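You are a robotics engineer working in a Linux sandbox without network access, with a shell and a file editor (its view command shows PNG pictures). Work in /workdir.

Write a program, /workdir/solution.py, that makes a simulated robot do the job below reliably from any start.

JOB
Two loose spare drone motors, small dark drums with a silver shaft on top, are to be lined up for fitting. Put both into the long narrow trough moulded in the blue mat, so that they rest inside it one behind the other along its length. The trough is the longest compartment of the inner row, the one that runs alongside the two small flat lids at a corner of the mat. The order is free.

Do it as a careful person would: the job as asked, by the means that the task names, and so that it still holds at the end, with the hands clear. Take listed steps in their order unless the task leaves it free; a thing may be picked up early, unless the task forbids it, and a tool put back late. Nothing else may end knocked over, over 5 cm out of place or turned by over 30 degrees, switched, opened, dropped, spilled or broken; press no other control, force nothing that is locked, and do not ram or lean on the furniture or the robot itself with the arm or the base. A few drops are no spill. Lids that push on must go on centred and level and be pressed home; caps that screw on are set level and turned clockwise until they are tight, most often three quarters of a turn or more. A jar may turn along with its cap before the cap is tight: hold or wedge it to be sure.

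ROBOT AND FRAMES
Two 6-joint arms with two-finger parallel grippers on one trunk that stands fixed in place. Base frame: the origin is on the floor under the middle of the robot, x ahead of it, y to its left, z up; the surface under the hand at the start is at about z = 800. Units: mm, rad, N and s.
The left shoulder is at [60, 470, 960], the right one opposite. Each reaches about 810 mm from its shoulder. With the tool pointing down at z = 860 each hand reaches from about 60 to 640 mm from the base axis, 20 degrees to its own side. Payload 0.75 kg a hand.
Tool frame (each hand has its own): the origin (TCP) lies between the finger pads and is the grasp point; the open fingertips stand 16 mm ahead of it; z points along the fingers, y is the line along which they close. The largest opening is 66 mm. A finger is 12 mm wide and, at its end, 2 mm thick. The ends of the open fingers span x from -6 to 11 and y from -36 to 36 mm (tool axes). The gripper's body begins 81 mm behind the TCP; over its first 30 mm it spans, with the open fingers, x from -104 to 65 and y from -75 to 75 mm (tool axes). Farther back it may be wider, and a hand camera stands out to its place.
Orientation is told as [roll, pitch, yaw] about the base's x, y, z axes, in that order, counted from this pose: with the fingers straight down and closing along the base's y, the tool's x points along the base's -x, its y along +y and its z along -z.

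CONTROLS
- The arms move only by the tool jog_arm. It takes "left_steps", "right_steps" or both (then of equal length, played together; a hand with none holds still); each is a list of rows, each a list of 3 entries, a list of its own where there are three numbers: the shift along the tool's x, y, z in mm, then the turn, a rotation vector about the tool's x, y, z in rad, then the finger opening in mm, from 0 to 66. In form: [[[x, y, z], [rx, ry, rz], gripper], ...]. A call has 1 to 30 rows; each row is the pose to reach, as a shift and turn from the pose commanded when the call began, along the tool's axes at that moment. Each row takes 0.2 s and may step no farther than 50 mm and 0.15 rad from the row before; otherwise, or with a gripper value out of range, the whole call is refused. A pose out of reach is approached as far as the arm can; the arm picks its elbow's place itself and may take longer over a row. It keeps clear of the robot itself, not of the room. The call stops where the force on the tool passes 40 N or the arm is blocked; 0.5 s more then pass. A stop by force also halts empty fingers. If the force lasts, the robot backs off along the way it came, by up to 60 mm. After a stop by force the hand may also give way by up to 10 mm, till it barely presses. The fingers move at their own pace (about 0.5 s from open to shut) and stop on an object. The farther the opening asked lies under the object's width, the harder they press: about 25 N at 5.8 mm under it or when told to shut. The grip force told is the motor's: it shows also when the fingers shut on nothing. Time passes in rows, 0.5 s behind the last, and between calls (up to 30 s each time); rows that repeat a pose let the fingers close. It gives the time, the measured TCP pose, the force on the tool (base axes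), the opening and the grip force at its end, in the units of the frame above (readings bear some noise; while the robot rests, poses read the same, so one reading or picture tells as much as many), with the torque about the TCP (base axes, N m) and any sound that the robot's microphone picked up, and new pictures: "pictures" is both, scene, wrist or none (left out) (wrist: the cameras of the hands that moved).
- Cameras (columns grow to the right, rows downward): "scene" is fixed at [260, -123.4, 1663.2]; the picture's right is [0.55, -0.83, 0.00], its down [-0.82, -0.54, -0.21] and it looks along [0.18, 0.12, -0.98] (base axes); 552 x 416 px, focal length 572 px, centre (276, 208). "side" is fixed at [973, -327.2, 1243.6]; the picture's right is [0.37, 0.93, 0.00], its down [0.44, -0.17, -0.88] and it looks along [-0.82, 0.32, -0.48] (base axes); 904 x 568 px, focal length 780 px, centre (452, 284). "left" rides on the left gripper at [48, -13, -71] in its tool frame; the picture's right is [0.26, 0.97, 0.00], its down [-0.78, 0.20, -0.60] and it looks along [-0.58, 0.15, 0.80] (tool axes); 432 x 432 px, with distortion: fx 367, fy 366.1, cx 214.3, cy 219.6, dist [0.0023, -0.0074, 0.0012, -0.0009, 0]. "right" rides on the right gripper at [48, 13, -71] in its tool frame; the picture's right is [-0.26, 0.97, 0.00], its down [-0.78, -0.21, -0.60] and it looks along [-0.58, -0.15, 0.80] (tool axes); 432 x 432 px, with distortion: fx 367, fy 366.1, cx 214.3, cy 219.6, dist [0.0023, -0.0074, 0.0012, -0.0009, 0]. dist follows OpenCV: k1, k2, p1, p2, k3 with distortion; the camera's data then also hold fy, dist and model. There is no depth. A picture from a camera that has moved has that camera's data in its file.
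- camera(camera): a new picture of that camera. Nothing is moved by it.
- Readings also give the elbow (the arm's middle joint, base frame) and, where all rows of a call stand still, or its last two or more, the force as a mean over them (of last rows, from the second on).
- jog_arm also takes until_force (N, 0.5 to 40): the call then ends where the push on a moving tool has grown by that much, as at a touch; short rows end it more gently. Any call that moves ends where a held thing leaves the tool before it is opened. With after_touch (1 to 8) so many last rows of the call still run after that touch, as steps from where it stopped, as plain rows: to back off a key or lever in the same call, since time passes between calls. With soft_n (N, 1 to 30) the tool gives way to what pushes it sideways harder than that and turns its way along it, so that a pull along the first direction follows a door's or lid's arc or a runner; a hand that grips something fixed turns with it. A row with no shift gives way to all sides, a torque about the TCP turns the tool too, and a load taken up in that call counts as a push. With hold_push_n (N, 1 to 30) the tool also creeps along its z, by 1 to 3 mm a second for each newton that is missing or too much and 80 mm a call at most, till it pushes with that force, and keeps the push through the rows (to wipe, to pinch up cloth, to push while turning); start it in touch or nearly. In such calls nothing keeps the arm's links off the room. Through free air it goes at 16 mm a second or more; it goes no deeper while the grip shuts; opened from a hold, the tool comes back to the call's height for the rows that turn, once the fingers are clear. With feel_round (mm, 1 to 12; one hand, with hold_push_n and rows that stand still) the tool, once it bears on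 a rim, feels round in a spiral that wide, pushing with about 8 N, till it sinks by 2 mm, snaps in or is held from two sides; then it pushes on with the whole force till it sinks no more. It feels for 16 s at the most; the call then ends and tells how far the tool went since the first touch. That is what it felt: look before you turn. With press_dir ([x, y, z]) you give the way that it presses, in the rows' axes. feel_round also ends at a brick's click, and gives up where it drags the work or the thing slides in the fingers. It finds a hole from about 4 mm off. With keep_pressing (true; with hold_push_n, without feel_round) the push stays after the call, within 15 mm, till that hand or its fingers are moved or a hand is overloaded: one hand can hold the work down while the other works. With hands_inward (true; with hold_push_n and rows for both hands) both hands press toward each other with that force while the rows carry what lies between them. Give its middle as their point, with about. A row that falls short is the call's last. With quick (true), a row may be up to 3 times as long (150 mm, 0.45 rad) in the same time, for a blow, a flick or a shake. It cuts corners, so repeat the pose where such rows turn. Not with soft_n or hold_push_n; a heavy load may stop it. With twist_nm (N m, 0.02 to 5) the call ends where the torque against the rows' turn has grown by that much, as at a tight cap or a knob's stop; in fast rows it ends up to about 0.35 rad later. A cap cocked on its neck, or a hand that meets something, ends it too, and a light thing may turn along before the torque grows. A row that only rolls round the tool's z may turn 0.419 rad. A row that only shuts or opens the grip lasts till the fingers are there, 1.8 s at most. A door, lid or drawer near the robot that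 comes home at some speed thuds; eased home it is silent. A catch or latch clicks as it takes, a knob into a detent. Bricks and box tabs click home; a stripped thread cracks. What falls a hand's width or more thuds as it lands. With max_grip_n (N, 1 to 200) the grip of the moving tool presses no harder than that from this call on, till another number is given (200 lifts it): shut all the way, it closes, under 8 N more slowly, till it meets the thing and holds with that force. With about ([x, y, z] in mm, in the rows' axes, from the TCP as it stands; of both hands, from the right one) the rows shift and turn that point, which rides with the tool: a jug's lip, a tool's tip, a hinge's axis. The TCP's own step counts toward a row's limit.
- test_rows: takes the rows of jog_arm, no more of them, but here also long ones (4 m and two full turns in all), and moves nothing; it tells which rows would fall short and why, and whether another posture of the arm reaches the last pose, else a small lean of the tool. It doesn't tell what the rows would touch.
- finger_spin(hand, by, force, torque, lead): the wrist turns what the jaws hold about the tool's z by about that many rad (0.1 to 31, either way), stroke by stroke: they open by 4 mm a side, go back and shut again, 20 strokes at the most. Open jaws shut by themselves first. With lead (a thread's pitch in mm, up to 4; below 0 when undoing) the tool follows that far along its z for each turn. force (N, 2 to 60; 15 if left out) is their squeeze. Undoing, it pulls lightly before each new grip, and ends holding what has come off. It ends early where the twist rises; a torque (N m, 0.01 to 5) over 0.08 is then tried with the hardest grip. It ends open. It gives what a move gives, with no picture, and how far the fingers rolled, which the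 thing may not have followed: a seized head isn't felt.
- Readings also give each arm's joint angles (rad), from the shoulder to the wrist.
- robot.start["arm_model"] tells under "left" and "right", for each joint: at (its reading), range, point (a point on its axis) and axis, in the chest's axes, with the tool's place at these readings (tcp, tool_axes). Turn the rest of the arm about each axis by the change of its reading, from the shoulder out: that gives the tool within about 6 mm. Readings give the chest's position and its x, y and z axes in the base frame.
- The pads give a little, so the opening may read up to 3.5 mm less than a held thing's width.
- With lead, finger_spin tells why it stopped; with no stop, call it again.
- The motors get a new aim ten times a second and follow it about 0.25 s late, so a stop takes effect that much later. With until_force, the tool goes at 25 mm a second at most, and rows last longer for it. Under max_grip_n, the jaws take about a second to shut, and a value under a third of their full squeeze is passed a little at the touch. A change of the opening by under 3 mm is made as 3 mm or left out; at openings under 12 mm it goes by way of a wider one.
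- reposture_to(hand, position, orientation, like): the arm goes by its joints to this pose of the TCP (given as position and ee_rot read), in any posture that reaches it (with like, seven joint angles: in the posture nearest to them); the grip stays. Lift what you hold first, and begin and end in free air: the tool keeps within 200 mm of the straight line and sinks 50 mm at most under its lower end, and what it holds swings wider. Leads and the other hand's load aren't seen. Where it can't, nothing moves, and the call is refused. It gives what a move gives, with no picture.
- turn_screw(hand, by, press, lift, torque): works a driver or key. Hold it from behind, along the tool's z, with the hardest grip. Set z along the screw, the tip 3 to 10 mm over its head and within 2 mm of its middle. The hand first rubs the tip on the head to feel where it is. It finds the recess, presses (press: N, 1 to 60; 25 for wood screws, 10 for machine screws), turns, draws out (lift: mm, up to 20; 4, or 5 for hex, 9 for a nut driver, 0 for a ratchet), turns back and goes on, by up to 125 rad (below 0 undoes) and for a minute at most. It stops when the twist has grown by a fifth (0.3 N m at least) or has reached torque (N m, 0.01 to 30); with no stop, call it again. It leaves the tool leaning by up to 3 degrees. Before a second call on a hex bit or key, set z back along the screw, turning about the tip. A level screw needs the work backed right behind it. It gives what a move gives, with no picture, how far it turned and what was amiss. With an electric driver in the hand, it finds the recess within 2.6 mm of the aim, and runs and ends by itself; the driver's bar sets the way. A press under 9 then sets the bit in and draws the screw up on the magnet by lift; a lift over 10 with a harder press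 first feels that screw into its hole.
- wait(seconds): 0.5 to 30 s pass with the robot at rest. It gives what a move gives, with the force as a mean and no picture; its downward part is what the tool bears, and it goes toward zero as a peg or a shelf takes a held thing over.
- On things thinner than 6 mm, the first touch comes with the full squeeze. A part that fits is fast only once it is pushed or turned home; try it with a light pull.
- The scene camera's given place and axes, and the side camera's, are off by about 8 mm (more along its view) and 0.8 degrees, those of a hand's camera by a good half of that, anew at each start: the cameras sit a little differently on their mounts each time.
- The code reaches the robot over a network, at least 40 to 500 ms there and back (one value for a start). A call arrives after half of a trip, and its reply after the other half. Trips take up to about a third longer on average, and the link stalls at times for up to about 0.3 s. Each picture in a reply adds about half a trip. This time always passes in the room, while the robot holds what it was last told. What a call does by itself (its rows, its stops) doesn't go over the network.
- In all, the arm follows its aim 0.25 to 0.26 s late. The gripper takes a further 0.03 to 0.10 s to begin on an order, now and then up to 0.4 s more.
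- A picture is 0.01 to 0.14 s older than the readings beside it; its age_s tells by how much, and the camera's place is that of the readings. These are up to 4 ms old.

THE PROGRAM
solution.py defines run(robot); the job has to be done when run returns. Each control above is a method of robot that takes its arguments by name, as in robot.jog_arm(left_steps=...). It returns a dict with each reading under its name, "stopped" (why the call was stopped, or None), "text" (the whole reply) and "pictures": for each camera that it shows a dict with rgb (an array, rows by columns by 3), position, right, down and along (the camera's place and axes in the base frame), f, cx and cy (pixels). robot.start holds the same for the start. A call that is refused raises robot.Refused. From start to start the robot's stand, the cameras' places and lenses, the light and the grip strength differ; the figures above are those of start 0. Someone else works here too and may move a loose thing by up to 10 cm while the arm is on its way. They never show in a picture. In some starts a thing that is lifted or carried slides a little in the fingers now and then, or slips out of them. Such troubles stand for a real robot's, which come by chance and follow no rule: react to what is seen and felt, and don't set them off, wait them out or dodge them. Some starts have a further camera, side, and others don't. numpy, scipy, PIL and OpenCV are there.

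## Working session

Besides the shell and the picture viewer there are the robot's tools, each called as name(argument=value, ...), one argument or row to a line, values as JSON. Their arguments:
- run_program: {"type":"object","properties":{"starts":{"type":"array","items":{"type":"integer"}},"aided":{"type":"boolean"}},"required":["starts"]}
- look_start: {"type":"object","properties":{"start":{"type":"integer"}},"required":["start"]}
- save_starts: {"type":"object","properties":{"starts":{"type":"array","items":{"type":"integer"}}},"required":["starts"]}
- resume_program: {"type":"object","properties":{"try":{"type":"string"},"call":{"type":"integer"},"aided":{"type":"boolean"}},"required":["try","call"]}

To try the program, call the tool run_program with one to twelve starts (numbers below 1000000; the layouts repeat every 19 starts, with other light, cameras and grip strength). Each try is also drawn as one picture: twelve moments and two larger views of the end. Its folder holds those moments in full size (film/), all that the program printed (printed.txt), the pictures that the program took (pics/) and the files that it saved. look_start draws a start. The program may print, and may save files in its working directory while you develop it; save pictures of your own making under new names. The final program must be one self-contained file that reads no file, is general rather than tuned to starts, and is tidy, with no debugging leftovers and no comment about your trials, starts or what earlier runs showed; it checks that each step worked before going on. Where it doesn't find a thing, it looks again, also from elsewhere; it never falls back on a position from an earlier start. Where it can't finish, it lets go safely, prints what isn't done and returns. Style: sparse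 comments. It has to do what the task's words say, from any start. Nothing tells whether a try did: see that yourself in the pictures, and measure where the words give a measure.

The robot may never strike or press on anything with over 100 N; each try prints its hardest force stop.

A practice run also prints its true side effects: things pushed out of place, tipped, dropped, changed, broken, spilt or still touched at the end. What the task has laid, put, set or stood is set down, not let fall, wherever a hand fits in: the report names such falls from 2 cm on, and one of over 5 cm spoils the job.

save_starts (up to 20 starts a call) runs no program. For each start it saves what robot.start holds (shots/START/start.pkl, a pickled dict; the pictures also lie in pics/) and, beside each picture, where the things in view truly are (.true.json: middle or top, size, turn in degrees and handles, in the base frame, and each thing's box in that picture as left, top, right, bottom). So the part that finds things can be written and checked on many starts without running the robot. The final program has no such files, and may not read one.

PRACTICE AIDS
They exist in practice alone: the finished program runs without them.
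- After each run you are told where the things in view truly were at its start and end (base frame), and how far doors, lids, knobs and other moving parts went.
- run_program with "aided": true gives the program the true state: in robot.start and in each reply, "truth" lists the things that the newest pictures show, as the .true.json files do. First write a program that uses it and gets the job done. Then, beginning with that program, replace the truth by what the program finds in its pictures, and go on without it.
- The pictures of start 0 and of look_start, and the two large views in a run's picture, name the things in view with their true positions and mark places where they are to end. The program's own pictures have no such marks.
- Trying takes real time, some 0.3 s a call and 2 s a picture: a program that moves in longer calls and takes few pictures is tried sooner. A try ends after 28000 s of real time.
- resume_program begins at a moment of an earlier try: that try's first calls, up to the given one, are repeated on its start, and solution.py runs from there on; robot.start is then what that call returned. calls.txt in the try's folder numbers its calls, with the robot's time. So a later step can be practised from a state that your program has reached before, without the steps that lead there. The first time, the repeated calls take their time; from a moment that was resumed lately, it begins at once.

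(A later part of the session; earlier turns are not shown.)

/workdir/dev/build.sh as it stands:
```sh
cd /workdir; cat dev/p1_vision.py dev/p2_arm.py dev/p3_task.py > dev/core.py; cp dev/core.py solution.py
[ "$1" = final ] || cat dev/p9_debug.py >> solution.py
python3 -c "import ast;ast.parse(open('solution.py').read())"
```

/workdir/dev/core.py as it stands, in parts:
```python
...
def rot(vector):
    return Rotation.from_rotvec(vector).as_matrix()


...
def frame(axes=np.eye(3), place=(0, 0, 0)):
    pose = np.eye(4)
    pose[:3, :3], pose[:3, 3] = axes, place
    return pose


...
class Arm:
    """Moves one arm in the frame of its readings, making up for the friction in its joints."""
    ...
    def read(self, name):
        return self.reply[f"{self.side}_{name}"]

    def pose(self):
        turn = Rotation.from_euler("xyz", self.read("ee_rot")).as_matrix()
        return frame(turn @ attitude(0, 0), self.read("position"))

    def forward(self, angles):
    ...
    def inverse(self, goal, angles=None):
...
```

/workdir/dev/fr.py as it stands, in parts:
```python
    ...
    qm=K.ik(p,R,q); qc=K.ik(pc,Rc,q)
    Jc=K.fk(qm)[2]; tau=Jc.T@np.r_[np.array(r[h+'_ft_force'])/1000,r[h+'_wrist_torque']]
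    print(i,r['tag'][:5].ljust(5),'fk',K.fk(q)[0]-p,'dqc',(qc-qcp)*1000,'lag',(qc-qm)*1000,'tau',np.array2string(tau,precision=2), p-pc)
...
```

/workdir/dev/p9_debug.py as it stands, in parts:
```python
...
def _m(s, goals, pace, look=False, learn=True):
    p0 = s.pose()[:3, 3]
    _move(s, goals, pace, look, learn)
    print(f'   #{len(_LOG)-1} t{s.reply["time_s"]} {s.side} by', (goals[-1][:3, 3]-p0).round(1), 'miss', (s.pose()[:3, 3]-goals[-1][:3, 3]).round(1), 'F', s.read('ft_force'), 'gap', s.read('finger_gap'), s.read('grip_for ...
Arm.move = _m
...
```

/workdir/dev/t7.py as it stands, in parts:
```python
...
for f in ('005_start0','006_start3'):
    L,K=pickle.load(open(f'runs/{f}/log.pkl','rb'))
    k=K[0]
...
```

```bash
cd /workdir; for s in 0 1 2 4; do echo start $s; grep EXP runs/008_start$s/trace.txt | sed -E 's/tool \[[^]]*\] top/top/; s/ [0-9]+ [01]\.[0-9]+ in tool/ in/; s/gap ([0-9.]+) .*/\1/' | grep -v " down " | head -38 | cut -c1-130; done
```

```text
start 0
EXP --- lean 16.0 gm -1.5 h -3 open [-1.9  0.1  3.2] miss [1.7 0.  1.3] F [-15.4, -14.6, 8.4]
EXP 10 shut top [ 13.2 113.7  19.2] [-0.5 -0.1] in [-0.5 -0.3  2.8] 26.4
EXP 11 up top [ 13.1 115.3  29.5] [-0.4 -0.3] in [-0.5 -0.3  2.8] 26.4
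EXP 12 carried top [ 13.1 114.1  32.8] [-0.9  0.3] in [-0.4 -0.3  2.6] 26.4
EXP --- lean 16.0 gm 1.3 h -3 open [-0.1 -1.2  2.6] miss [ 0.7 -1.1  1.4] F [-14.8, -12.6, 9.9]
EXP 20 shut top [ 14.2 113.2  19.1] [-0.3  0.2] in [ 1.1 -0.3  1.9] 26.4
EXP 21 up top [ 14.  112.7  32.3] [-0.5  1. ] in [ 1.2 -0.4  1.6] 26.4
EXP 22 carried top [ 13.7 112.8  32.1] [-0.7  1. ] in [ 1.3 -0.4  1.5] 26.4
EXP --- lean 16.0 gm 4.3 h -3 open [3.3 0.3 1.5] miss [1.1 0.3 1.2] F [-14.7, -12.6, 7.8]
EXP 30 shut top [ 16.3 111.7  19.2] [-0.1 -0.3] in [ 4.5 -0.3  1. ] 26.4
EXP 31 up top [ 16.7 111.8  32.9] [-0.3  0.7] in [ 4.7 -0.4  0.6] 26.4
EXP 32 carried top [ 15.8 111.6  32.7] [-0.5  0.5] in [ 4.6 -0.4  0.7] 26.4
EXP --- lean 16.0 gm -1.5 h -3 open [-4.9 -0.3  4.1] miss [-1.4 -0.3  2.2] F [-15.6, -12.6, 10.1]
EXP 40 shut top [ 17.  110.4  18.4] [-1.   0.1] in [-5.2 -0.3  4.4] 26.4
EXP 41 up top [ 17.8 110.6  32.6] [-0.9  0.2] in [-5.1 -0.3  4.3] 26.4
EXP 42 carried top [ 16.4 109.7  31.3] [-0.8  0.2] in [-5.  -0.3  4. ] 26.4
EXP --- lean 16.0 gm 1.3 h -3 open [-0.3 -0.3  2.8] miss [ 0.4 -0.3  1.7] F [-16.4, -12.1, 10.7]
EXP 50 shut top [ 16.3 109.3  18.9] [-0.4 -0.2] in [ 0.9 -0.3  2.3] 26.4
EXP 51 up top [ 15.6 109.4  32.5] [-0.3  0.3] in [ 1.  -0.3  2. ] 26.4
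EXP 52 carried top [ 16.  107.9  32.1] [-0.6  0.5] in [ 1.  -0.3  1.9] 26.4
EXP --- lean 16.0 gm 4.3 h -3 open [ 1.7 -0.4  2. ] miss [-0.5 -0.4  1.8] F [-13.1, -10.4, 9.9]
EXP 60 shut top [ 16.3 106.4  18.5] [-0.3 -0.2] in [ 2.1 -0.3  1.7] 26.4
EXP 61 up top [ 15.6 106.2  31.6] [-0.3  0.7] in [ 2.2 -0.3  1.4] 26.4
EXP 62 carried top [ 15.8 105.1  31.8] [-0.5  0.1] in [ 2.2 -0.3  1.3] 26.4
EXP --- lean 16.0 gm 0 h 5 open [-2.3  0.4  4.2] miss [-0.3  0.4  2.8] F [-13.1, -11.7, 1.9]
EXP 70 shut top [ 16.9 102.9  18.3] [-0.7  0.2] in [-2.6 -0.4  4. ] 26.4
EXP 71 up top [ 16.6 102.9  25.8] [-0.5  0.3] in [-2.5 -0.4  4. ] 26.4
EXP --- lean 0.0 gm 0 h 6 open [0.4 0.3 6. ] miss [0.1 0.2 6.2] F [-14.5, -13.3, 2.8]
EXP 79 shut top [ 17.8 104.   16.8] [-0.6 -0.5] in [ 1.1 -0.3  7.1] 26.4
EXP 80 up top [ 17.9 104.7  17.5] [-0.3 -0.5] in [ 1.7 -0.2 16.9] 25.4
EXP --- lean 30.0 gm 0 h 3 open [-5.   0.1  6. ] miss [-1.   0.2  2.8] F [-9.5, -11.4, 7.1]
EXP 87 shut top [ 12.1 111.9  20.9] [-0.2 -0.7] in [-4.9 -0.6  6.1] 26.4
EXP 88 up top [ 12.2 110.5  30.9] [ 3.1 -0.4] in [-5.6 -0.6  6.3] 26.4
EXP --- lean 16.0 gm 0 h 5 open [ 0.9 -1.5  5.9] miss [ 2.9 -1.4  4.4] F [-12.0, -10.8, 3.4]
EXP 96 shut top [ 16.8 104.9  18.6] [-0.1  0.2] in [ 2.2 -0.3  7.1] 26.4
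EXP 97 up top [ 16.6 105.1  18.8] [0.2 0.2] in [ 6.1 -0.2 15.1] 26.4
EXP --- lean 0.0 gm 0 h 6 open [1.6 0.9 6.1] miss [1.3 0.9 6.4] F [-8.7, -7.0, 3.0]
EXP 104 shut top [ 19.1 103.1  16.2] [-0.9 -0.2] in [ 2.5 -0.3  7.7] 26.4
start 1
EXP --- lean 16.0 gm -1.5 h -3 open [-2.3 -1.6  3.8] miss [ 1.3 -1.6  1.9] F [-14.3, -14.7, 9.3]
EXP 10 shut top [ 14.2 118.   17.5] [-0.9 -0.2] in [-1.  -0.3  3.5] 26.4
EXP 11 up top [ 13.6 117.5  25.3] [-0.8 -0. ] in [-1.1 -0.3  3.6] 26.4
EXP 12 carried top [ 14.3 117.   32.4] [-1.2  0.2] in [-0.8 -0.3  3. ] 26.4
EXP --- lean 16.0 gm 1.3 h -3 open [ 1.3 -1.5  2.6] miss [ 2.  -1.5  1.6] F [-9.2, -9.3, 11.0]
EXP 20 shut top [ 12.7 118.5  17.6] [-0.4  0.5] in [ 3.5 -0.1  1.5] 26.4
EXP 21 up top [ 13.4 119.5  30.8] [-0.4  0.6] in [ 3.4 -0.1  1.8] 26.4
EXP 22 carried top [ 11.3 118.4  29.9] [-0.5  0.3] in [ 3.4 -0.1  1.7] 26.4
EXP --- lean 16.0 gm 4.3 h -3 open [ 3.1 -2.8  2.1] miss [ 0.8 -2.9  1.9] F [-15.7, -12.9, 8.4]
EXP 30 shut top [ 12.5 120.8  17.5] [-0.5  0.2] in [ 5.5 -0.1  2.4] 26.4
EXP 31 up top [ 13.  120.2  30.9] [-0.8 -0.1] in [ 5.3 -0.2  2.8] 26.4
EXP 32 carried top [ 12.5 120.2  31.4] [-0.6  0.2] in [ 5.4 -0.2  2.5] 26.4
EXP --- lean 16.0 gm -1.5 h -3 open [-1.5 -3.   3.4] miss [ 2.1 -3.   1.5] F [-15.7, -14.9, 6.6]
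EXP 40 shut top [ 15.2 123.6  17.1] [-0.9 -0.8] in [-1.2 -0.4  3.3] 26.4
EXP 41 up top [ 15.2 123.1  30.2] [-1.1 -0.4] in [-1.3 -0.5  3.4] 26.4
EXP 42 carried top [ 14.7 123.5  29.5] [-1.1 -0.6] in [-1.1 -0.4  3.2] 26.4
EXP --- lean 16.0 gm 1.3 h -3 open [ 1.4 -0.9  2.6] miss [ 2.1 -0.9  1.5] F [-12.6, -13.5, 7.0]
EXP 50 shut top [ 14.5 124.1  17.6] [-0.4 -0. ] in [ 2.  -0.3  2. ] 26.4
EXP 51 up top [ 14.8 123.8  31. ] [-0.3  0.5] in [ 2.1 -0.3  1.9] 26.4
EXP trouble the right arm was stopped: stopped in row 9 (right hand): the held thing left the tool; the commanded pose is now the 
EXP lost
EXP --- lean 16.0 gm 4.3 h -3 open [ 2.7 -1.   2.1] miss [ 0.4 -1.1  1.9] F [-11.6, -12.2, 7.5]
EXP 66 shut top [-26.8 126.9  17.8] [-0.3 -0. ] in [ 3.4 -0.2  1.5] 26.4
EXP trouble the right arm was stopped: stopped in row 5 (right hand): the held thing left the tool; the commanded pose is now the 
EXP --- lean 16.0 gm 0 h 5 open [-0.5  0.4  5.7] miss [1.5 0.4 4.2] F [-11.6, -14.3, 1.3]
EXP 74 shut top [-26.7 132.7  17.1] [-0.8 -0.2] in [-1.4 -0.4  4.4] 26.4
EXP 75 up top [-26.2 132.6  23.2] [-0.8  0.2] in [-1.3 -0.4  4.4] 26.4
EXP --- lean 0.0 gm 0 h 6 open [-0.5  0.6  3. ] miss [-0.7  0.5  3.2] F [-9.5, -10.8, 3.8]
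EXP 83 shut top [-26.1 132.   16.9] [-0.5  0. ] in [ 1.1 -0.3  6.6] 26.4
EXP 84 up top [-26.3 132.1  17.1] [-0.2  0.3] in [ 1.4 -0.2 15.8] 26.4
EXP --- lean 30.0 gm 0 h 3 open [-0.4  0.8  7.9] miss [3.5 0.7 4.8] F [-9.9, -12.8, 2.7]
EXP 91 shut top [-27.2 135.4  17.4] [-0.6  0.3] in [ 1.1 -0.4  8.3] 26.4
EXP trouble the right arm was stopped: stopped in row 4 (right hand): the held thing left the tool; the commanded pose is now the 
EXP --- lean 16.0 gm 0 h 5 open [-0.2 -0.8  6. ] miss [ 1.8 -0.9  4.5] F [-10.6, -12.4, 3.0]
EXP 99 shut top [-29.5 141.3  17.5] [-0.4 -0.1] in [ 0.4 -0.4  6.2] 26.4
EXP 100 up top [-29.5 141.2  17.3] [0.  0.4] in [ 3.2 -0.2 13.2] 26.4
EXP --- lean 0.0 gm 0 h 6 open [ 1.3 -0.4  5. ] miss [ 1.1 -0.6  5.3] F [-15.5, -17.5, 1.7]
EXP 107 shut top [-29.4 141.2  17.2] [-0.2  0. ] in [ 1.6 -0.2  5.1] 26.4
start 2
EXP lost
EXP --- lean 16.0 gm -1.5 h -3 open [-0.8  2.   3.2] miss [2.7 1.9 1.3] F [-9.8, 13.8, 6.6]
EXP 16 shut top [-51.3  64.   17.8] [ 0.  -0.1] in [4.1 0.2 4.8] 26.0
EXP 17 up top [-51.2  63.9  17.5] [-0.1  0.3] in [ 8.3  0.3 16.5] 26.0
EXP trouble the left arm was stopped: stopped in row 1 (left hand): the held thing left the tool; the commanded pose is now the me
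EXP --- lean 16.0 gm 1.3 h -3 open [-2.6  0.1  3.7] miss [-1.8 -0.   2.6] F [-14.1, 22.7, 10.1]
EXP 25 shut top [-49.   68.3  17.1] [-0.8  0.4] in [-3.   0.5  3.9] 26.0
EXP 26 up top [-49.5  68.8  28.7] [-0.4  0.3] in [-2.8  0.4  3.6] 26.0
EXP 27 carried top [-50.   69.4  29.1] [-0.5  0. ] in [-2.8  0.4  3.7] 26.0
EXP --- lean 16.0 gm 4.3 h -3 open [ 2.3 -0.6  2.1] miss [ 0.1 -0.6  1.7] F [-16.0, 26.6, 6.0]
EXP 35 shut top [-49.1  71.6  17.8] [-0.2  0.1] in [2.3 0.2 1.8] 26.0
EXP 36 up top [-50.3  72.5  29.9] [ 0.1 -0.2] in [2.3 0.3 1.8] 26.0
EXP 37 carried top [-49.6  71.7  32.5] [-0.3 -0. ] in [2.3 0.2 1.9] 26.0
EXP --- lean 16.0 gm -1.5 h -3 open [-3.6  0.6  4. ] miss [0.  0.5 2. ] F [-10.0, 15.3, 9.5]
EXP 45 shut top [-47.   72.4  17.5] [-0.7  0.4] in [-3.7  0.5  4.6] 26.0
EXP 46 up top [-46.2  72.8  29.7] [-0.4 -0.3] in [-3.6  0.4  4.5] 26.0
EXP 47 carried top [-48.6  74.7  29.2] [-0.4  0.3] in [-3.7  0.4  4.5] 26.0
EXP --- lean 16.0 gm 1.3 h -3 open [-2.5  0.6  3.9] miss [-1.8  0.5  2.9] F [-17.5, 28.3, 9.3]
EXP 55 shut top [-48.7  74.5  17.7] [-0.7  0.2] in [-2.4  0.4  3.5] 26.4
EXP 56 up top [-50.9  77.4  25.5] [-0.3 -0.1] in [-2.4  0.4  3.5] 26.4
EXP 57 carried top [-51.5  78.8  26.4] [-0.3 -0.4] in [-2.4  0.4  3.5] 26.4
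EXP --- lean 16.0 gm 4.3 h -3 open [ 0.5 -0.5  2.7] miss [-1.7 -0.6  2.4] F [-16.7, 27.9, 9.3]
EXP 65 shut top [-51.   81.8  18. ] [-0.3  0.1] in [-0.   0.4  2.7] 26.0
EXP 66 up top [-53.4  84.7  27.4] [ 0.1 -0.4] in [-0.   0.4  2.6] 26.0
EXP 67 carried top [-54.5  85.6  27.4] [ 0.1 -0.7] in [-0.   0.4  2.7] 26.0
EXP --- lean 16.0 gm 0 h 5 open [-2.7 -3.4  4. ] miss [-0.6 -3.5  2.6] F [-13.8, 22.8, 3.2]
EXP 75 shut top [-52.   91.7  18.4] [0.2 1.7] in [-3.4  0.7  3. ] 26.4
EXP 76 up top [-54.1  94.1  22.7] [0.6 1.1] in [-3.4  0.7  3.1] 26.4
EXP trouble a pose is out of reach
EXP --- lean 30.0 gm 0 h 3 open [-3.4  1.8  5.4] miss [0.5 1.8 2.2] F [-10.8, 19.6, 5.4]
EXP 87 shut top [-54.3  94.   19.3] [-0.7  0.4] in [-2.4  0.6  6.3] 26.0
EXP 88 up top [-54.9  96.1  24.5] [-0.7 -0.1] in [-2.5  0.6  6.4] 26.0
EXP --- lean 16.0 gm 0 h 5 open [ 0.5 -2.1  3.9] miss [ 2.5 -2.1  2.4] F [-13.6, 22.8, 3.5]
EXP 96 shut top [-53.5  97.   17.7] [-0.5  0.4] in [1.1 0.4 3.7] 26.0
EXP 97 up top [-54.5  97.3  23.9] [-0.3  0.5] in [1.1 0.4 3.6] 26.0
EXP trouble a pose is out of reach
start 4
EXP --- lean 16.0 gm -1.5 h -3 open [-2.1 -1.6  3.6] miss [ 1.4 -1.6  1.7] F [-16.3, -17.7, 6.2]
EXP 10 shut top [ 15.5 118.2  16.9] [-1.8 -0.1] in [-1.5 -0.4  3.9] 26.3
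EXP 11 up top [ 15.1 117.8  23.6] [-1.4  0.3] in [-1.4 -0.4  3.8] 26.3
EXP 12 carried top [ 14.3 118.5  30.8] [-2.   0.5] in [-1.  -0.4  2.9] 26.3
EXP --- lean 16.0 gm 1.3 h -3 open [ 1.4 -1.8  2.7] miss [ 2.  -1.8  1.8] F [-16.7, -16.7, 8.0]
EXP 20 shut top [ 16.1 121.3  17.4] [-1.2 -0. ] in [ 3.6 -0.2  3. ] 26.3
EXP 21 up top [ 16.3 120.9  28.2] [-0.9  0.4] in [ 3.5 -0.3  3.1] 26.3
EXP 22 carried top [ 15.8 120.   30.6] [-1.9  0.8] in [ 3.7 -0.3  2.7] 26.3
EXP --- lean 16.0 gm 4.3 h -3 open [ 4.9 -1.4  1.4] miss [ 2.6 -1.5  1.2] F [-16.3, -18.0, 7.0]
EXP 30 shut top [ 17.1 121.3  17.2] [-0.7  0.2] in [ 6.3 -0.1  0.7] 26.1
EXP 31 up top [ 16.3 121.4  30.4] [-0.8  1.1] in [ 6.5 -0.1  0.3] 26.1
EXP 32 carried top [ 16.2 121.   29.7] [-0.9  0.9] in [ 6.4 -0.1  0.3] 26.1
EXP --- lean 16.0 gm -1.5 h -3 open [-4.  -1.1  3.9] miss [-0.6 -1.2  2.1] F [-17.1, -14.7, 9.0]
EXP 40 shut top [ 18.9 122.6  17.1] [-1.2 -0.1] in [-2.7 -0.4  5.3] 26.1
EXP 41 up top [ 19.1 122.9  31.1] [-1.7 -0.3] in [-2.9 -0.5  5.5] 26.1
EXP 42 carried top [ 17.4 121.7  29.4] [-1.9  0.6] in [-2.7 -0.5  5.1] 26.1
EXP --- lean 16.0 gm 1.3 h -3 open [ 1.9 -2.8  2.5] miss [ 2.6 -2.9  1.5] F [-8.7, -7.0, 7.6]
EXP 50 shut top [ 16.7 123.9  17.7] [-0.3 -0.2] in [ 3.4 -0.3  1.4] 26.1
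EXP 51 up top [ 16.1 123.   28.4] [-0.   0.5] in [ 3.4 -0.3  1.4] 26.1
EXP 52 carried top [ 15.5 122.8  29.5] [-0.5  0.5] in [ 3.4 -0.3  1.2] 26.1
EXP --- lean 16.0 gm 4.3 h -3 open [ 5.1 -1.5  1.4] miss [ 2.8 -1.6  1.3] F [-18.8, -20.2, 7.7]
EXP 60 shut top [ 16.5 126.1  17.1] [-0.6 -0.1] in [ 6.5 -0.2  0.7] 26.1
EXP 61 up top [ 16.4 126.1  32.1] [-1.4  0.4] in [ 6.6 -0.2  0.2] 26.1
EXP 62 carried top [ 15.8 125.6  29.9] [-1.   0.6] in [ 6.6 -0.2  0.4] 26.1
EXP --- lean 16.0 gm 0 h 5 open [ 0.5 -1.9  6.7] miss [ 2.4 -2.   5.3] F [-13.9, -13.7, 2.6]
EXP 70 shut top [ 18.2 126.   16.7] [-1.2  0. ] in [ 3.1 -0.4  7.5] 26.1
EXP 71 up top [ 17.2 126.1  17.3] [-0.4  0.3] in [ 6.5 -0.2 16.3] 26.1
EXP trouble the right arm was stopped: stopped in row 1 (right hand): the held thing left the tool; the commanded pose is now the 
EXP --- lean 0.0 gm 0 h 6 open [-0.1  0.6  7.7] miss [-0.5  0.4  8.1] F [-21.0, -22.3, 0.0]
EXP 79 shut top [ 16.6 130.4  15.8] [-1.6  0.2] in [ 2.5 -0.4 14. ] 26.1
EXP trouble the right arm was stopped: stopped in row 4 (right hand): the held thing left the tool; the commanded pose is now the 
EXP --- lean 30.0 gm 0 h 3 open [-0.7 -0.3  9. ] miss [ 3.2 -0.3  5.9] F [-9.9, -13.5, 2.3]
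EXP 87 shut top [ 16.7 136.5  16.9] [-1.1  0. ] in [ 0.8 -0.4  9.7] 26.1
EXP trouble the right arm was stopped: stopped in row 4 (right hand): the held thing left the tool; the commanded pose is now the 
EXP --- lean 16.0 gm 0 h 5 open [-0.2  0.1  5.6] miss [1.7 0.1 4.2] F [-15.0, -18.2, 1.1]
EXP 95 shut top [ 14.4 142.6  16.5] [-1.3 -0.2] in [ 0.5 -0.4  5.5] 26.1
EXP 96 up top [ 13.7 142.6  17.2] [-0.5  0.2] in [ 3.9 -0.2 11. ] 26.1
EXP --- lean 0.0 gm 0 h 6 open [ 1.8 -0.5  8.7] miss [ 1.5 -0.8  9. ] F [-10.6, -10.5, -4.2]
```

```bash
cd /workdir; sed -n 1,75p runs/008_start2/trace.txt | cut -c1-210
```

```text
   #1 t2.5 left by [-91.6 160.4  27.8] miss [0.5 0.9 2.3] F [11.4, -6.1, 4.2] gap 66.0 0.0
   #2 t5.6 right by [  24.7 -279.1  -44.6] miss [0.8 2.2 1.8] F [12.8, 5.9, 5.1] gap 66.0 0.1
   #4 t12.2 left by [  93.1 -368.   -87.3] miss [ 1.9 -1.4  4.7] F [-15.6, 24.5, -6.0] gap 45.9 0.0
      look True offset [-7.5  9.  -2.7] twist [0.6 1.5 0.3] tool [-50.5 132.6 137. ] lead [[-26, -9, -3, -20], [4, 11, 3, -6]]
   #5 t14.5 left by [ 35.9  -6.6 -31.5] miss [ 1.6 -1.5  1.2] F [3.3, -5.7, 7.1] gap 45.9 0.2
      look True offset [-7.1 10.  -3.3] twist [ 0.5  1.5 -0.1] tool [-12.7 125.5 106.1] lead [[-26, -9, -3, -13], [5, 10, 3, -6]]
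   #6 t16.9 left by [ 12.3  -4.7 -48.6] miss [ 3.6 -2.9  3. ] F [-18.2, 24.5, -1.7] gap 45.9 0.1
      look True offset [-6.8 10.  -3.2] twist [ 0.4  1.4 -0.1] tool [  3.5 117.9  60.6] lead [[-26, 2, -3, -13], [2, 10, 3, -6]]
EXP lost
   #7 t19.9 left by [-18.9   7.3  67. ] miss [ 0.2 -1.  -6.6] F [15.3, -22.1, -0.6] gap 45.9 0.0
      look True offset [-7.2  9.6 -3.6] twist [ 0.5  1.6 -0.1] tool [-15.6 123.8 120.6] lead [[-31, 2, -3, -13], [2, 10, 3, -1]]
   #8 t24.4 left by [-130.2  377.9   95.8] miss [-2.8 -0.9  4.5] F [12.0, -6.6, 2.6] gap 45.9 0.0
   #10 t30.9 left by [ 103.6 -375.9  -85.9] miss [-0.2  2.4  1.1] F [-16.0, 26.7, -6.2] gap 45.9 0.0
      look True offset [-7.2 10.6 -3.2] twist [1.  1.4 0.5] tool [-45.2 128.3 136.5] lead [[-31, 2, -3, -13], [2, 10, 3, -1]]
   #11 t33.2 left by [-32.4 -54.3 -31. ] miss [ 0.3 -0.3 -1.3] F [-13.1, 28.6, -4.4] gap 45.9 0.1
      look True offset [-6.3 11.2 -3.2] twist [0.4 1.6 0.4] tool [-76.5  74.4 104.2] lead [[-31, 3, -1, -13], [2, 10, 3, -1]]
   #12 t35.5 left by [ 12.5  -5.  -46.2] miss [-0.3 -1.6  2.2] F [-3.5, 3.6, 3.6] gap 45.9 0.1
      look True offset [-6.5 11.5 -3.3] twist [0.3 1.6 0.2] tool [-64.4  68.   60.1] lead [[-31, 3, -1, -14], [1, 10, 3, -1]]
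   #13 t38.3 left by [  8.8  -1.5 -31. ] miss [ 0.4 -0.4  1.4] F [-15.7, 27.9, 1.3] gap 45.9 0.1
      look True offset [-6.  11.3 -3.2] twist [0.3 1.6 0.1] tool [-54.8  65.9  30.6] lead [[-31, -4, -1, -8], [5, 10, 3, -1]]
   #14 t40.8 left by [  2.4  -0.8 -15.9] miss [ 1.1 -2.6  5.9] F [-9.8, 13.8, 6.6] gap 45.6 0.1
      look True offset [-5.8 11.5 -3.6] twist [0.4 1.5 0.2] tool [-51.   62.7  20.2] lead [[-31, -4, -1, -8], [5, 10, 3, -1]]
EXP --- lean 16.0 gm -1.5 h -3 open [-0.8  2.   3.2] miss [2.7 1.9 1.3] F [-9.8, 13.8, 6.6]
      look True offset [-5.5 11.8 -3.6] twist [0.5 1.6 0.4] tool [-49.   62.9  23.6] lead [[-31, -4, -1, -8], [5, 10, 3, -1]]
EXP 16 shut tool [-49.   62.9  23.6] top [-51.3  64.   17.8] [ 0.  -0.1] 67 0.94 in tool [4.1 0.2 4.8] gap 26.0 32.1 [-9.0, 15.0, -0.5]
   #17 t46.6 left by [ 0.  0. 14.] miss [ 1.2 -0.1 -1.8] F [6.4, -8.6, -5.8] gap 26.0 32.1
      look True offset [-6.1 11.5 -3.7] twist [0.5 1.6 0.5] tool [-48.4  62.4  35.7] lead [[-31, 4, -1, -8], [5, 10, 3, -4]]
EXP 17 up tool [-48.4  62.4  35.7] top [-51.2  63.9  17.5] [-0.1  0.3] 81 1.0 in tool [ 8.3  0.3 16.5] gap 26.0 32.1 [6.4, -8.6, -5.8]
EXP trouble the left arm was stopped: stopped in row 1 (left hand): the held thing left the tool; the commanded pose is now the measured one
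   #21 t52.2 left by [-6.8  2.7 23.9] miss [ 0.6  0.8 -0.5] F [9.0, -16.3, -5.8] gap 46.2 0.0
      look True offset [-6.6 11.5 -3.4] twist [0.4 1.6 0.3] tool [-56.6  66.2  61. ] lead [[-31, 4, -1, -8], [5, 9, 3, -3]]
   #22 t54.7 left by [  3.3  -0.6 -29.4] miss [ 0.4 -0.5  6.9] F [-8.2, 15.4, 1.3] gap 46.2 0.1
      look True offset [-6.  11.4 -3.1] twist [0.4 1.5 0.2] tool [-52.3  65.1  38.8] lead [[-31, 4, -1, -1], [16, 9, 3, -3]]
   #23 t57.2 left by [  2.    2.7 -23.6] miss [-1.8  0.4  5. ] F [-14.1, 22.7, 10.1] gap 45.6 0.0
      look True offset [-6.4 11.9 -3. ] twist [0.3 1.6 0.1] tool [-52.5  68.6  20.3] lead [[-31, 4, -1, -1], [16, 9, 3, -3]]
EXP --- lean 16.0 gm 1.3 h -3 open [-2.6  0.1  3.7] miss [-1.8 -0.   2.6] F [-14.1, 22.7, 10.1]
      look True offset [-5.8 12.1 -3.5] twist [0.4 1.5 0.3] tool [-52.8  69.2  20.1] lead [[-31, 4, -1, -1], [16, 9, 3, -3]]
EXP 25 shut tool [-52.8  69.2  20.1] top [-49.   68.3  17.1] [-0.8  0.4] 66 0.89 in tool [-3.   0.5  3.9] gap 26.0 32.3 [-3.9, 6.6, 0.0]
   #26 t63.1 left by [ 0.  0. 14.] miss [-0.3  0.8 -2.5] F [-1.6, 0.1, -8.4] gap 26.0 32.6
      look True offset [-5.8 11.8 -3.6] twist [0.4 1.6 0.4] tool [-53.1  69.7  31.5] lead [[-31, -1, -1, -1], [16, 9, 3, 1]]
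EXP 26 up tool [-53.1  69.7  31.5] top [-49.5  68.8  28.7] [-0.4  0.3] 66 0.88 in tool [-2.8  0.4  3.6] gap 26.0 32.6 [-1.6, 0.1, -8.4]
   #27 t66.9 left by [ 0.3 -0.5  2.6] miss [-0.8  1.  -2.3] F [-16.1, 29.0, -1.4] gap 26.0 32.7
      look True offset [-5.8 11.8 -3.5] twist [0.4 1.5 0.4] tool [-53.6  70.3  31.9] lead [[-31, -1, -1, -1], [16, 9, 3, 1]]
EXP 27 carried tool [-53.6  70.3  31.9] top [-50.   69.4  29.1] [-0.5  0. ] 66 0.88 in tool [-2.8  0.4  3.7] gap 26.0 32.7 [-16.1, 29.0, -1.4]
   #28 t69.5 left by [  0.  -0. -13.] miss [1.3 0.9 1.3] F [8.6, -17.5, 10.8] gap 26.0 32.5
      look True offset [-6.3 12.2 -3.4] twist [0.3 1.6 0.3] tool [-52.8  71.6  20.3] lead [[-31, -1, -1, -1], [16, 9, 3, 1]]
EXP 28 down tool [-52.8  71.6  20.3] top [-49.   70.7  17.4] [-0.6  0. ] 64 0.89 in tool [-2.9  0.5  3.9] gap 26.0 32.5 [8.6, -17.5, 10.8]
   #31 t74.2 left by [-6.5  2.1 24. ] miss [-1.2  0.2 -0.1] F [9.9, -17.3, -5.5] gap 46.2 0.1
      look True offset [-6.4 11.6 -3.6] twist [0.3 1.6 0.2] tool [-59.8  74.5  44.2] lead [[-28, -1, -1, -1], [16, 3, 3, 5]]
   #32 t76.3 left by [  9.   -3.1 -12.5] miss [ 0.8 -0.2 -1.4] F [-11.6, 19.6, 2.4] gap 46.2 0.0
      look True offset [-6.2 11.6 -3.5] twist [0.4 1.6 0.2] tool [-49.8  71.1  30.4] lead [[-28, 2, -1, -1], [13, 3, 2, 5]]
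   #33 t78.6 left by [  2.9  -1.7 -15.3] miss [-0.5  0.7  4.9] F [-16.0, 26.6, 6.0] gap 45.9 0.1
      look True offset [-6.3 11.8 -3.2] twist [0.3 1.6 0.1] tool [-47.5  70.4  20.3] lead [[-28, 2, -1, -1], [13, 3, 2, 5]]
EXP --- lean 16.0 gm 4.3 h -3 open [ 2.3 -0.6  2.1] miss [ 0.1 -0.6  1.7] F [-16.0, 26.6, 6.0]
      look True offset [-6.  12.2 -3.5] twist [0.3 1.5 0.3] tool [-47.6  70.8  20.1] lead [[-28, 2, -1, -1], [13, 3, 2, 5]]
EXP 35 shut tool [-47.6  70.8  20.1] top [-49.1  71.6  17.8] [-0.2  0.1] 66 0.92 in tool [2.3 0.2 1.8] gap 26.0 32.3 [12.2, -23.1, 0.1]
   #36 t84.6 left by [ 0.  0. 14.] miss [-1.   1.1 -1.1] F [15.9, -28.9, -4.2] gap 26.0 32.5
      look True offset [-6.1 11.9 -4.3] twist [0.4 1.7 0.4] tool [-48.7  71.6  32.2] lead [[-28, -1, -1, -1], [13, 3, 2, 4]]
EXP 36 up tool [-48.7  71.6  32.2] top [-50.3  72.5  29.9] [ 0.1 -0.2] 67 0.92 in tool [2.3 0.3 1.8] gap 26.0 32.5 [15.9, -28.9, -4.2]
   #37 t88.5 left by [ 1.1 -0.8  1.9] miss [-0.5  0.1 -0. ] F [-16.6, 29.6, 0.5] gap 26.0 32.2
      look True offset [-6.1 11.9 -3.5] twist [0.4 1.5 0.4] tool [-48.1  70.9  34.9] lead [[-28, -1, -1, -1], [13, 3, 2, 4]]
EXP 37 carried tool [-48.1  70.9  34.9] top [-49.6  71.7  32.5] [-0.3 -0. ] 67 0.91 in tool [2.3 0.2 1.9] gap 26.0 32.2 [-16.6, 29.6, 0.5]
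   #38 t91.3 left by [  0.    0.  -15.7] miss [ 2.5 -0.3  2.8] F [3.9, -6.4, 6.2] gap 26.0 32.0
      look True offset [-5.9 12.3 -3.5] twist [0.3 1.6 0.4] tool [-45.5  71.   22. ] lead [[-28, -1, -1, -1], [13, 3, 2, 4]]
EXP 38 down tool [-45.5  71.   22. ] top [-46.9  71.8  19.6] [-0.5  0.3] 67 0.92 in tool [2.3 0.2 1.8] gap 26.0 32.0 [3.9, -6.4, 6.2]
   #41 t96.3 left by [-6.6  2.6 24. ] miss [1.2 1.4 2.3] F [16.7, -29.2, -4.1] gap 46.2 0.0
      look True offset [-6.8 11.7 -3.3] twist [0.3 1.6 0.1] tool [-52.9  74.8  46.6] lead [[-22, -1, -1, -1], [13, -5, 2, 11]]
   #42 t98.5 left by [ -1.6  -0.2 -14.6] miss [-0.5 -2.2  4.4] F [2.0, -3.5, 4.2] gap 46.2 0.0
      look True offset [-6.5 11.8 -3.4] twist [0.3 1.6 0. ] tool [-54.7  72.6  36.3] lead [[-22, -1, -1, 5], [18, -5, 2, 11]]
   #43 t101.0 left by [  3.5   0.9 -21.2] miss [-0.5 -0.5  4.8] F [-10.0, 15.3, 9.5] gap 45.6 0.0
      look True offset [-6.2 12.1 -3.2] twist [0.3 1.5 0.1] tool [-51.4  73.2  20.1] lead [[-22, -1, -1, 5], [18, -5, 2, 11]]
EXP --- lean 16.0 gm -1.5 h -3 open [-3.6  0.6  4. ] miss [0.  0.5 2. ] F [-10.0, 15.3, 9.5]
      look True offset [-6.4 12.2 -3.3] twist [0.4 1.5 0.3] tool [-51.7  73.7  20.9] lead [[-22, -1, -1, 5], [18, -5, 2, 11]]
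EXP 45 shut tool [-51.7  73.7  20.9] top [-47.   72.4  17.5] [-0.7  0.4] 66 0.89 in tool [-3.7  0.5  4.6] gap 26.0 32.5 [-2.6, 3.1, -0.5]
   #46 t107.0 left by [ 0.  0. 14.] miss [ 0.7  0.6 -1.7] F [4.3, -7.2, -5.0] gap 26.0 31.8
```

```bash
cd /workdir; sh dev/build.sh; cat > dev/t11.py <<'E'
import sys; sys.path.insert(0,'dev')
from core import *; from dbg import *
import matplotlib; matplotlib.use('Agg'); import matplotlib.pyplot as plt
class R: pass
fig,ax=plt.subplots(6,6,figsize=(20,16))
for row,f in enumerate(['007_start0','007_start2','007_start3','008_start0','008_start2','008_start4']):
    LOG,_=pickle.load(open(f'runs/{f}/log.pkl','rb'))
    r=R(); r.start=LOG[0][2]
    arms={s:Arm(r,s) for s in('left','right')}
    D={'left':[],'right':[]}; dead=set()
    for name,kw,rep in LOG[1:]:
        if name!='jog_arm': continue
        s='left' if 'left_steps' in kw else 'right'; a=arms[s]
        q0=a.inverse(a.pose())
        last=kw[s+'_steps'][-1]
        a.aim=a.aim@frame(rot(last[1]),last[0]); a.reply=rep
        if rep['stopped']: dead.add(s)
        if s in dead: continue
        q=a.inverse(a.pose())
        try: lead=a.inverse(a.aim,q)-q
        except Trouble: continue
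        tool,J=a.forward(q)
        tau=J.T@np.r_[a.read('ft_force'),a.read('wrist_torque')]
        D[s].append(np.r_[lead*1000,tau,q-q0,a.pose()[2,3]])
        # torque in N mm for force part
        D[s][-1][6:12]=(J[:3].T@np.array(a.read('ft_force')))/1000+J[3:].T@np.array(a.read('wrist_torque'))
    for s,m in (('left','x'),('right','o')):
        d=np.array(D[s])
        if not len(d): continue
        for j in range(6):
            ax[row,j].scatter(d[:,j],d[:,6+j],c=np.where(d[:,12+j]>0.004,'r',np.where(d[:,12+j]<-0.004,'b','k')),marker=m,s=14); ax[row,j].grid(True); ax[row,j].set_title(f'{f} j{j+1}')
plt.tight_layout(); plt.savefig('m0.png',dpi=85)
E
python3 dev/t11.py
```

```text
Traceback (most recent call last):
  File "/workdir/dev/t11.py", line 3, in <module>
    import matplotlib; matplotlib.use('Agg'); import matplotlib.pyplot as plt
    ^^^^^^^^^^^^^^^^^
ModuleNotFoundError: No module named 'matplotlib'
```

View /workdir/m0.png

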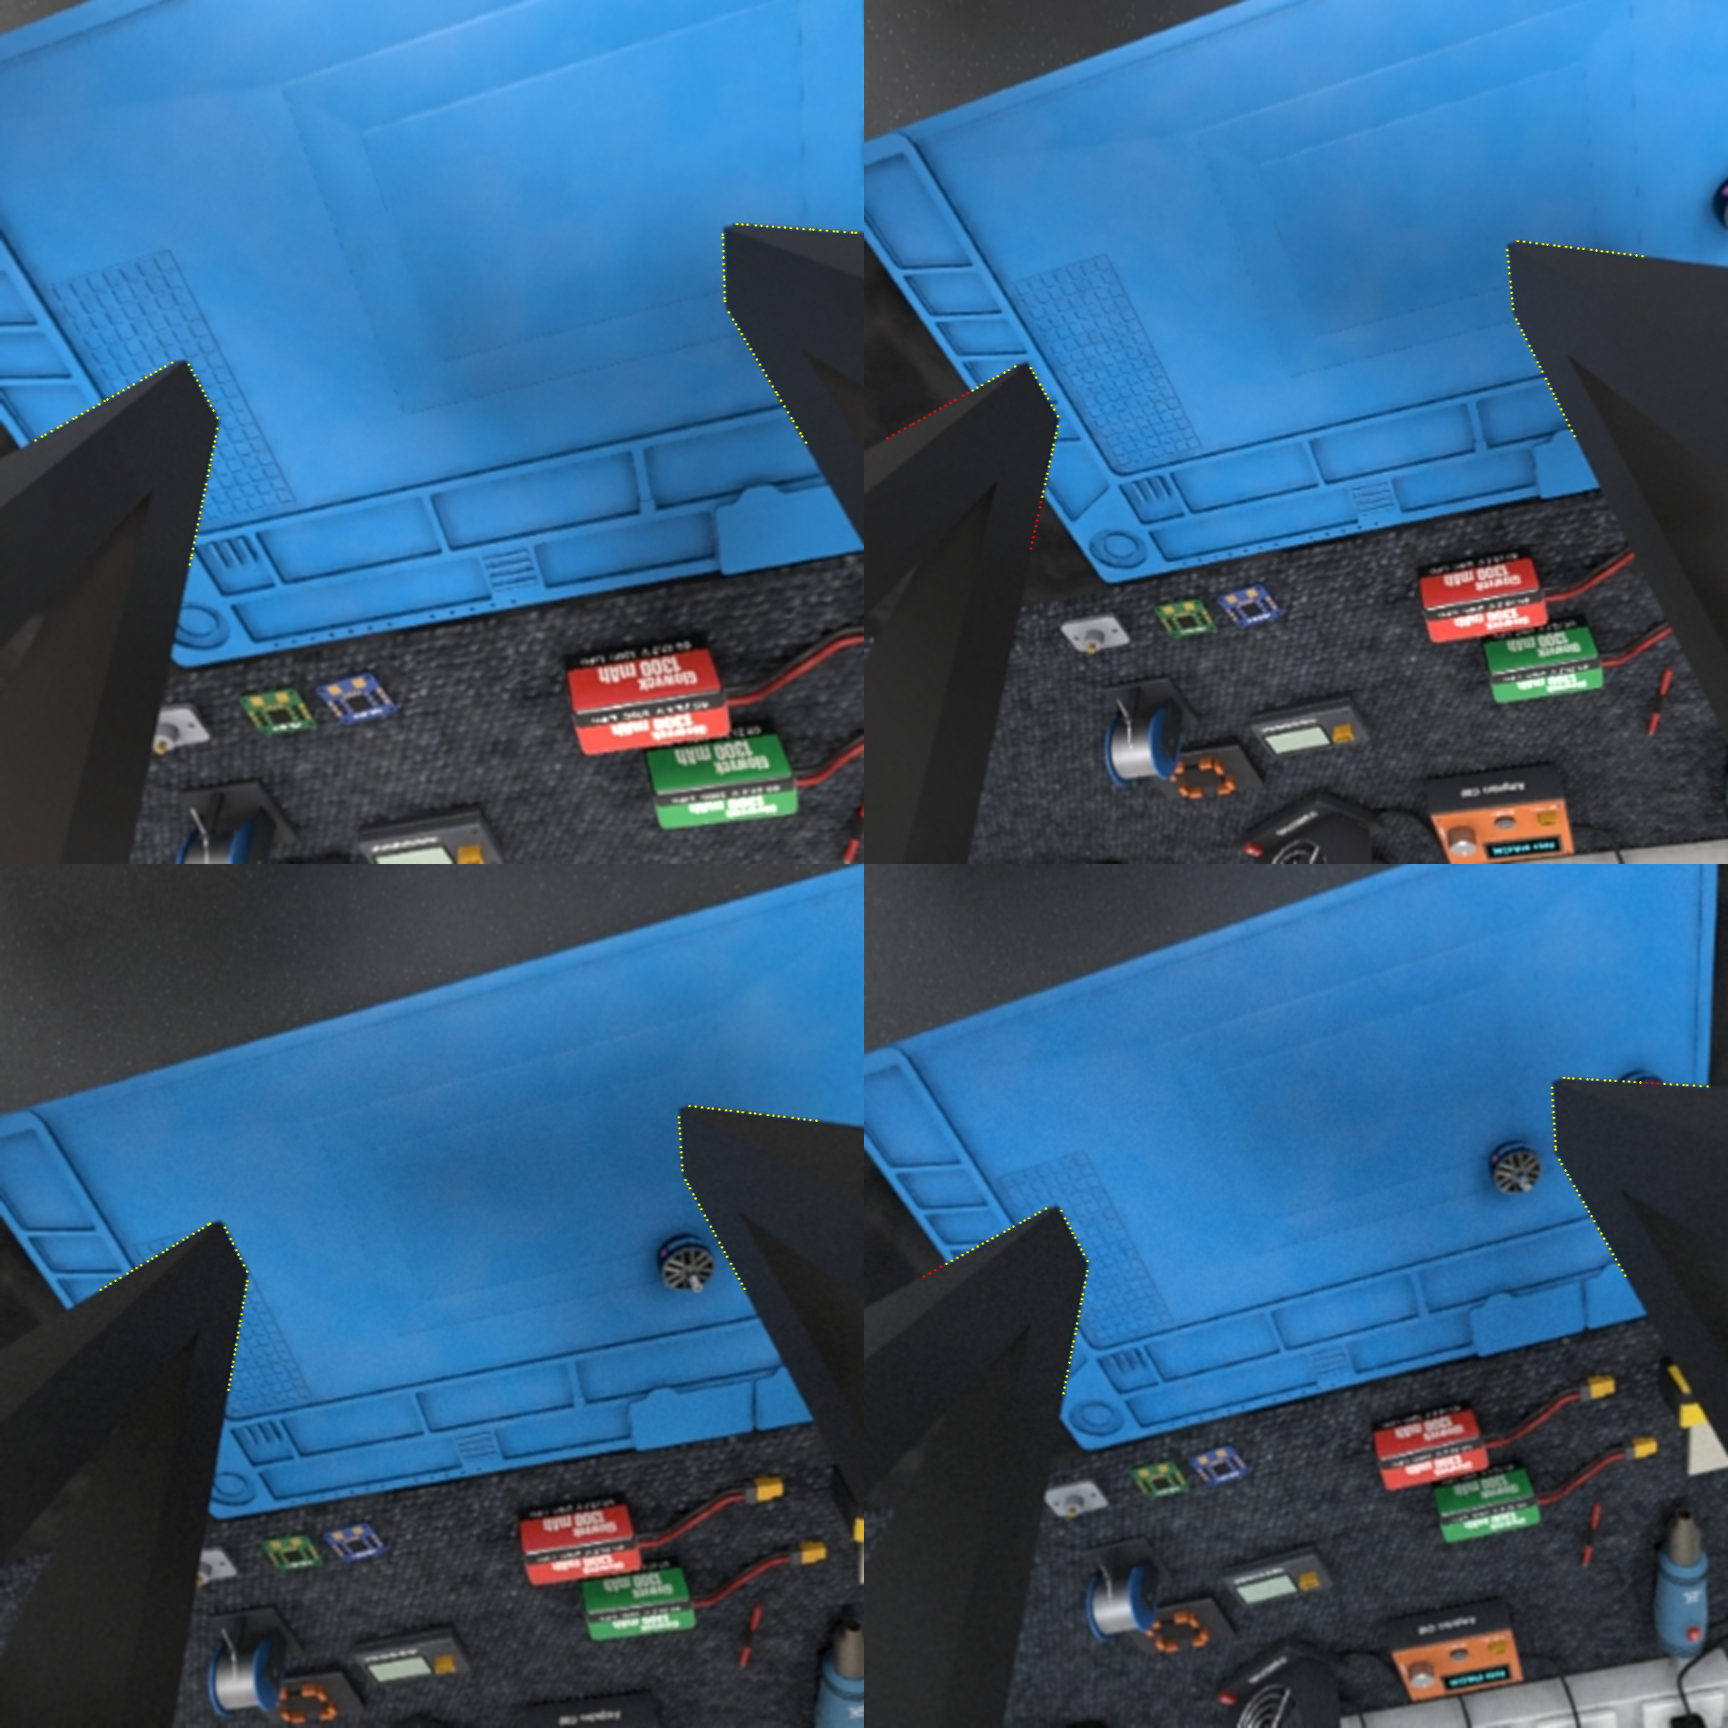

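```bash
cd /workdir; cat > dev/t11.py <<'E'
import sys; sys.path.insert(0,'dev')
from core import *; from dbg import *
class R: pass
W=280;H=230
runs=sys.argv[1:] or ['007_start0','007_start2','007_start3','008_start0','008_start2','008_start4']
im=np.full((H*len(runs),W*6,3),255,np.uint8)
ALL={}
for row,f in enumerate(runs):
    LOG,_=pickle.load(open(f'runs/{f}/log.pkl','rb'))
    r=R(); r.start=LOG[0][2]
    arms={s:Arm(r,s) for s in('left','right')}
    D={'left':[],'right':[]}; dead=set()
    for name,kw,rep in LOG[1:]:
        if name!='jog_arm': continue
        s='left' if 'left_steps' in kw else 'right'; a=arms[s]
        q0=a.inverse(a.pose())
        last=kw[s+'_steps'][-1]
        a.aim=a.aim@frame(rot(last[1]),last[0]); a.reply=rep
        if rep['stopped']: dead.add(s)
        if s in dead: continue
        q=a.inverse(a.pose())
        try: lead=a.inverse(a.aim,q)-q
        except Trouble: continue
        tool,J=a.forward(q)
        tau=(J[:3].T@np.array(a.read('ft_force')))/1000+J[3:].T@np.array(a.read('wrist_torque'))
        D[s].append(np.r_[lead*1000,tau,q-q0,a.pose()[2,3],q])
    for j in range(6):
        sx=(10,3,6,15,4,15)[j]; sy=(60,22,40,200,120,200)[j]
        o=np.array([j*W+W//2,row*H+H//2])
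        cv2.rectangle(im,(j*W,row*H),(j*W+W,row*H+H),(0,0,0)); cv2.line(im,(o[0],row*H),(o[0],row*H+H),(200,200,200)); cv2.line(im,(j*W,o[1]),(j*W+W,o[1]),(200,200,200))
        cv2.putText(im,f'{f} j{j+1} +-{W/2/sx:.0f}mrad +-{H/2/sy:.1f}Nm',(j*W+3,row*H+12),0,0.36,(0,0,0))
        for s in D:
            for d in D[s]:
                c=(0,0,255) if d[12+j]>0.004 else (255,0,0) if d[12+j]<-0.004 else (0,150,0)
                cv2.circle(im,(int(o[0]+d[j]*sx),int(o[1]-d[6+j]*sy)),3,c,1 if s=='left' else -1)
    ALL[f]=D
pickle.dump(ALL,open('ba.pkl','wb'))
cv2.imwrite('m0.png',im)
E
python3 dev/t11.py
```

```text
(no output)
```

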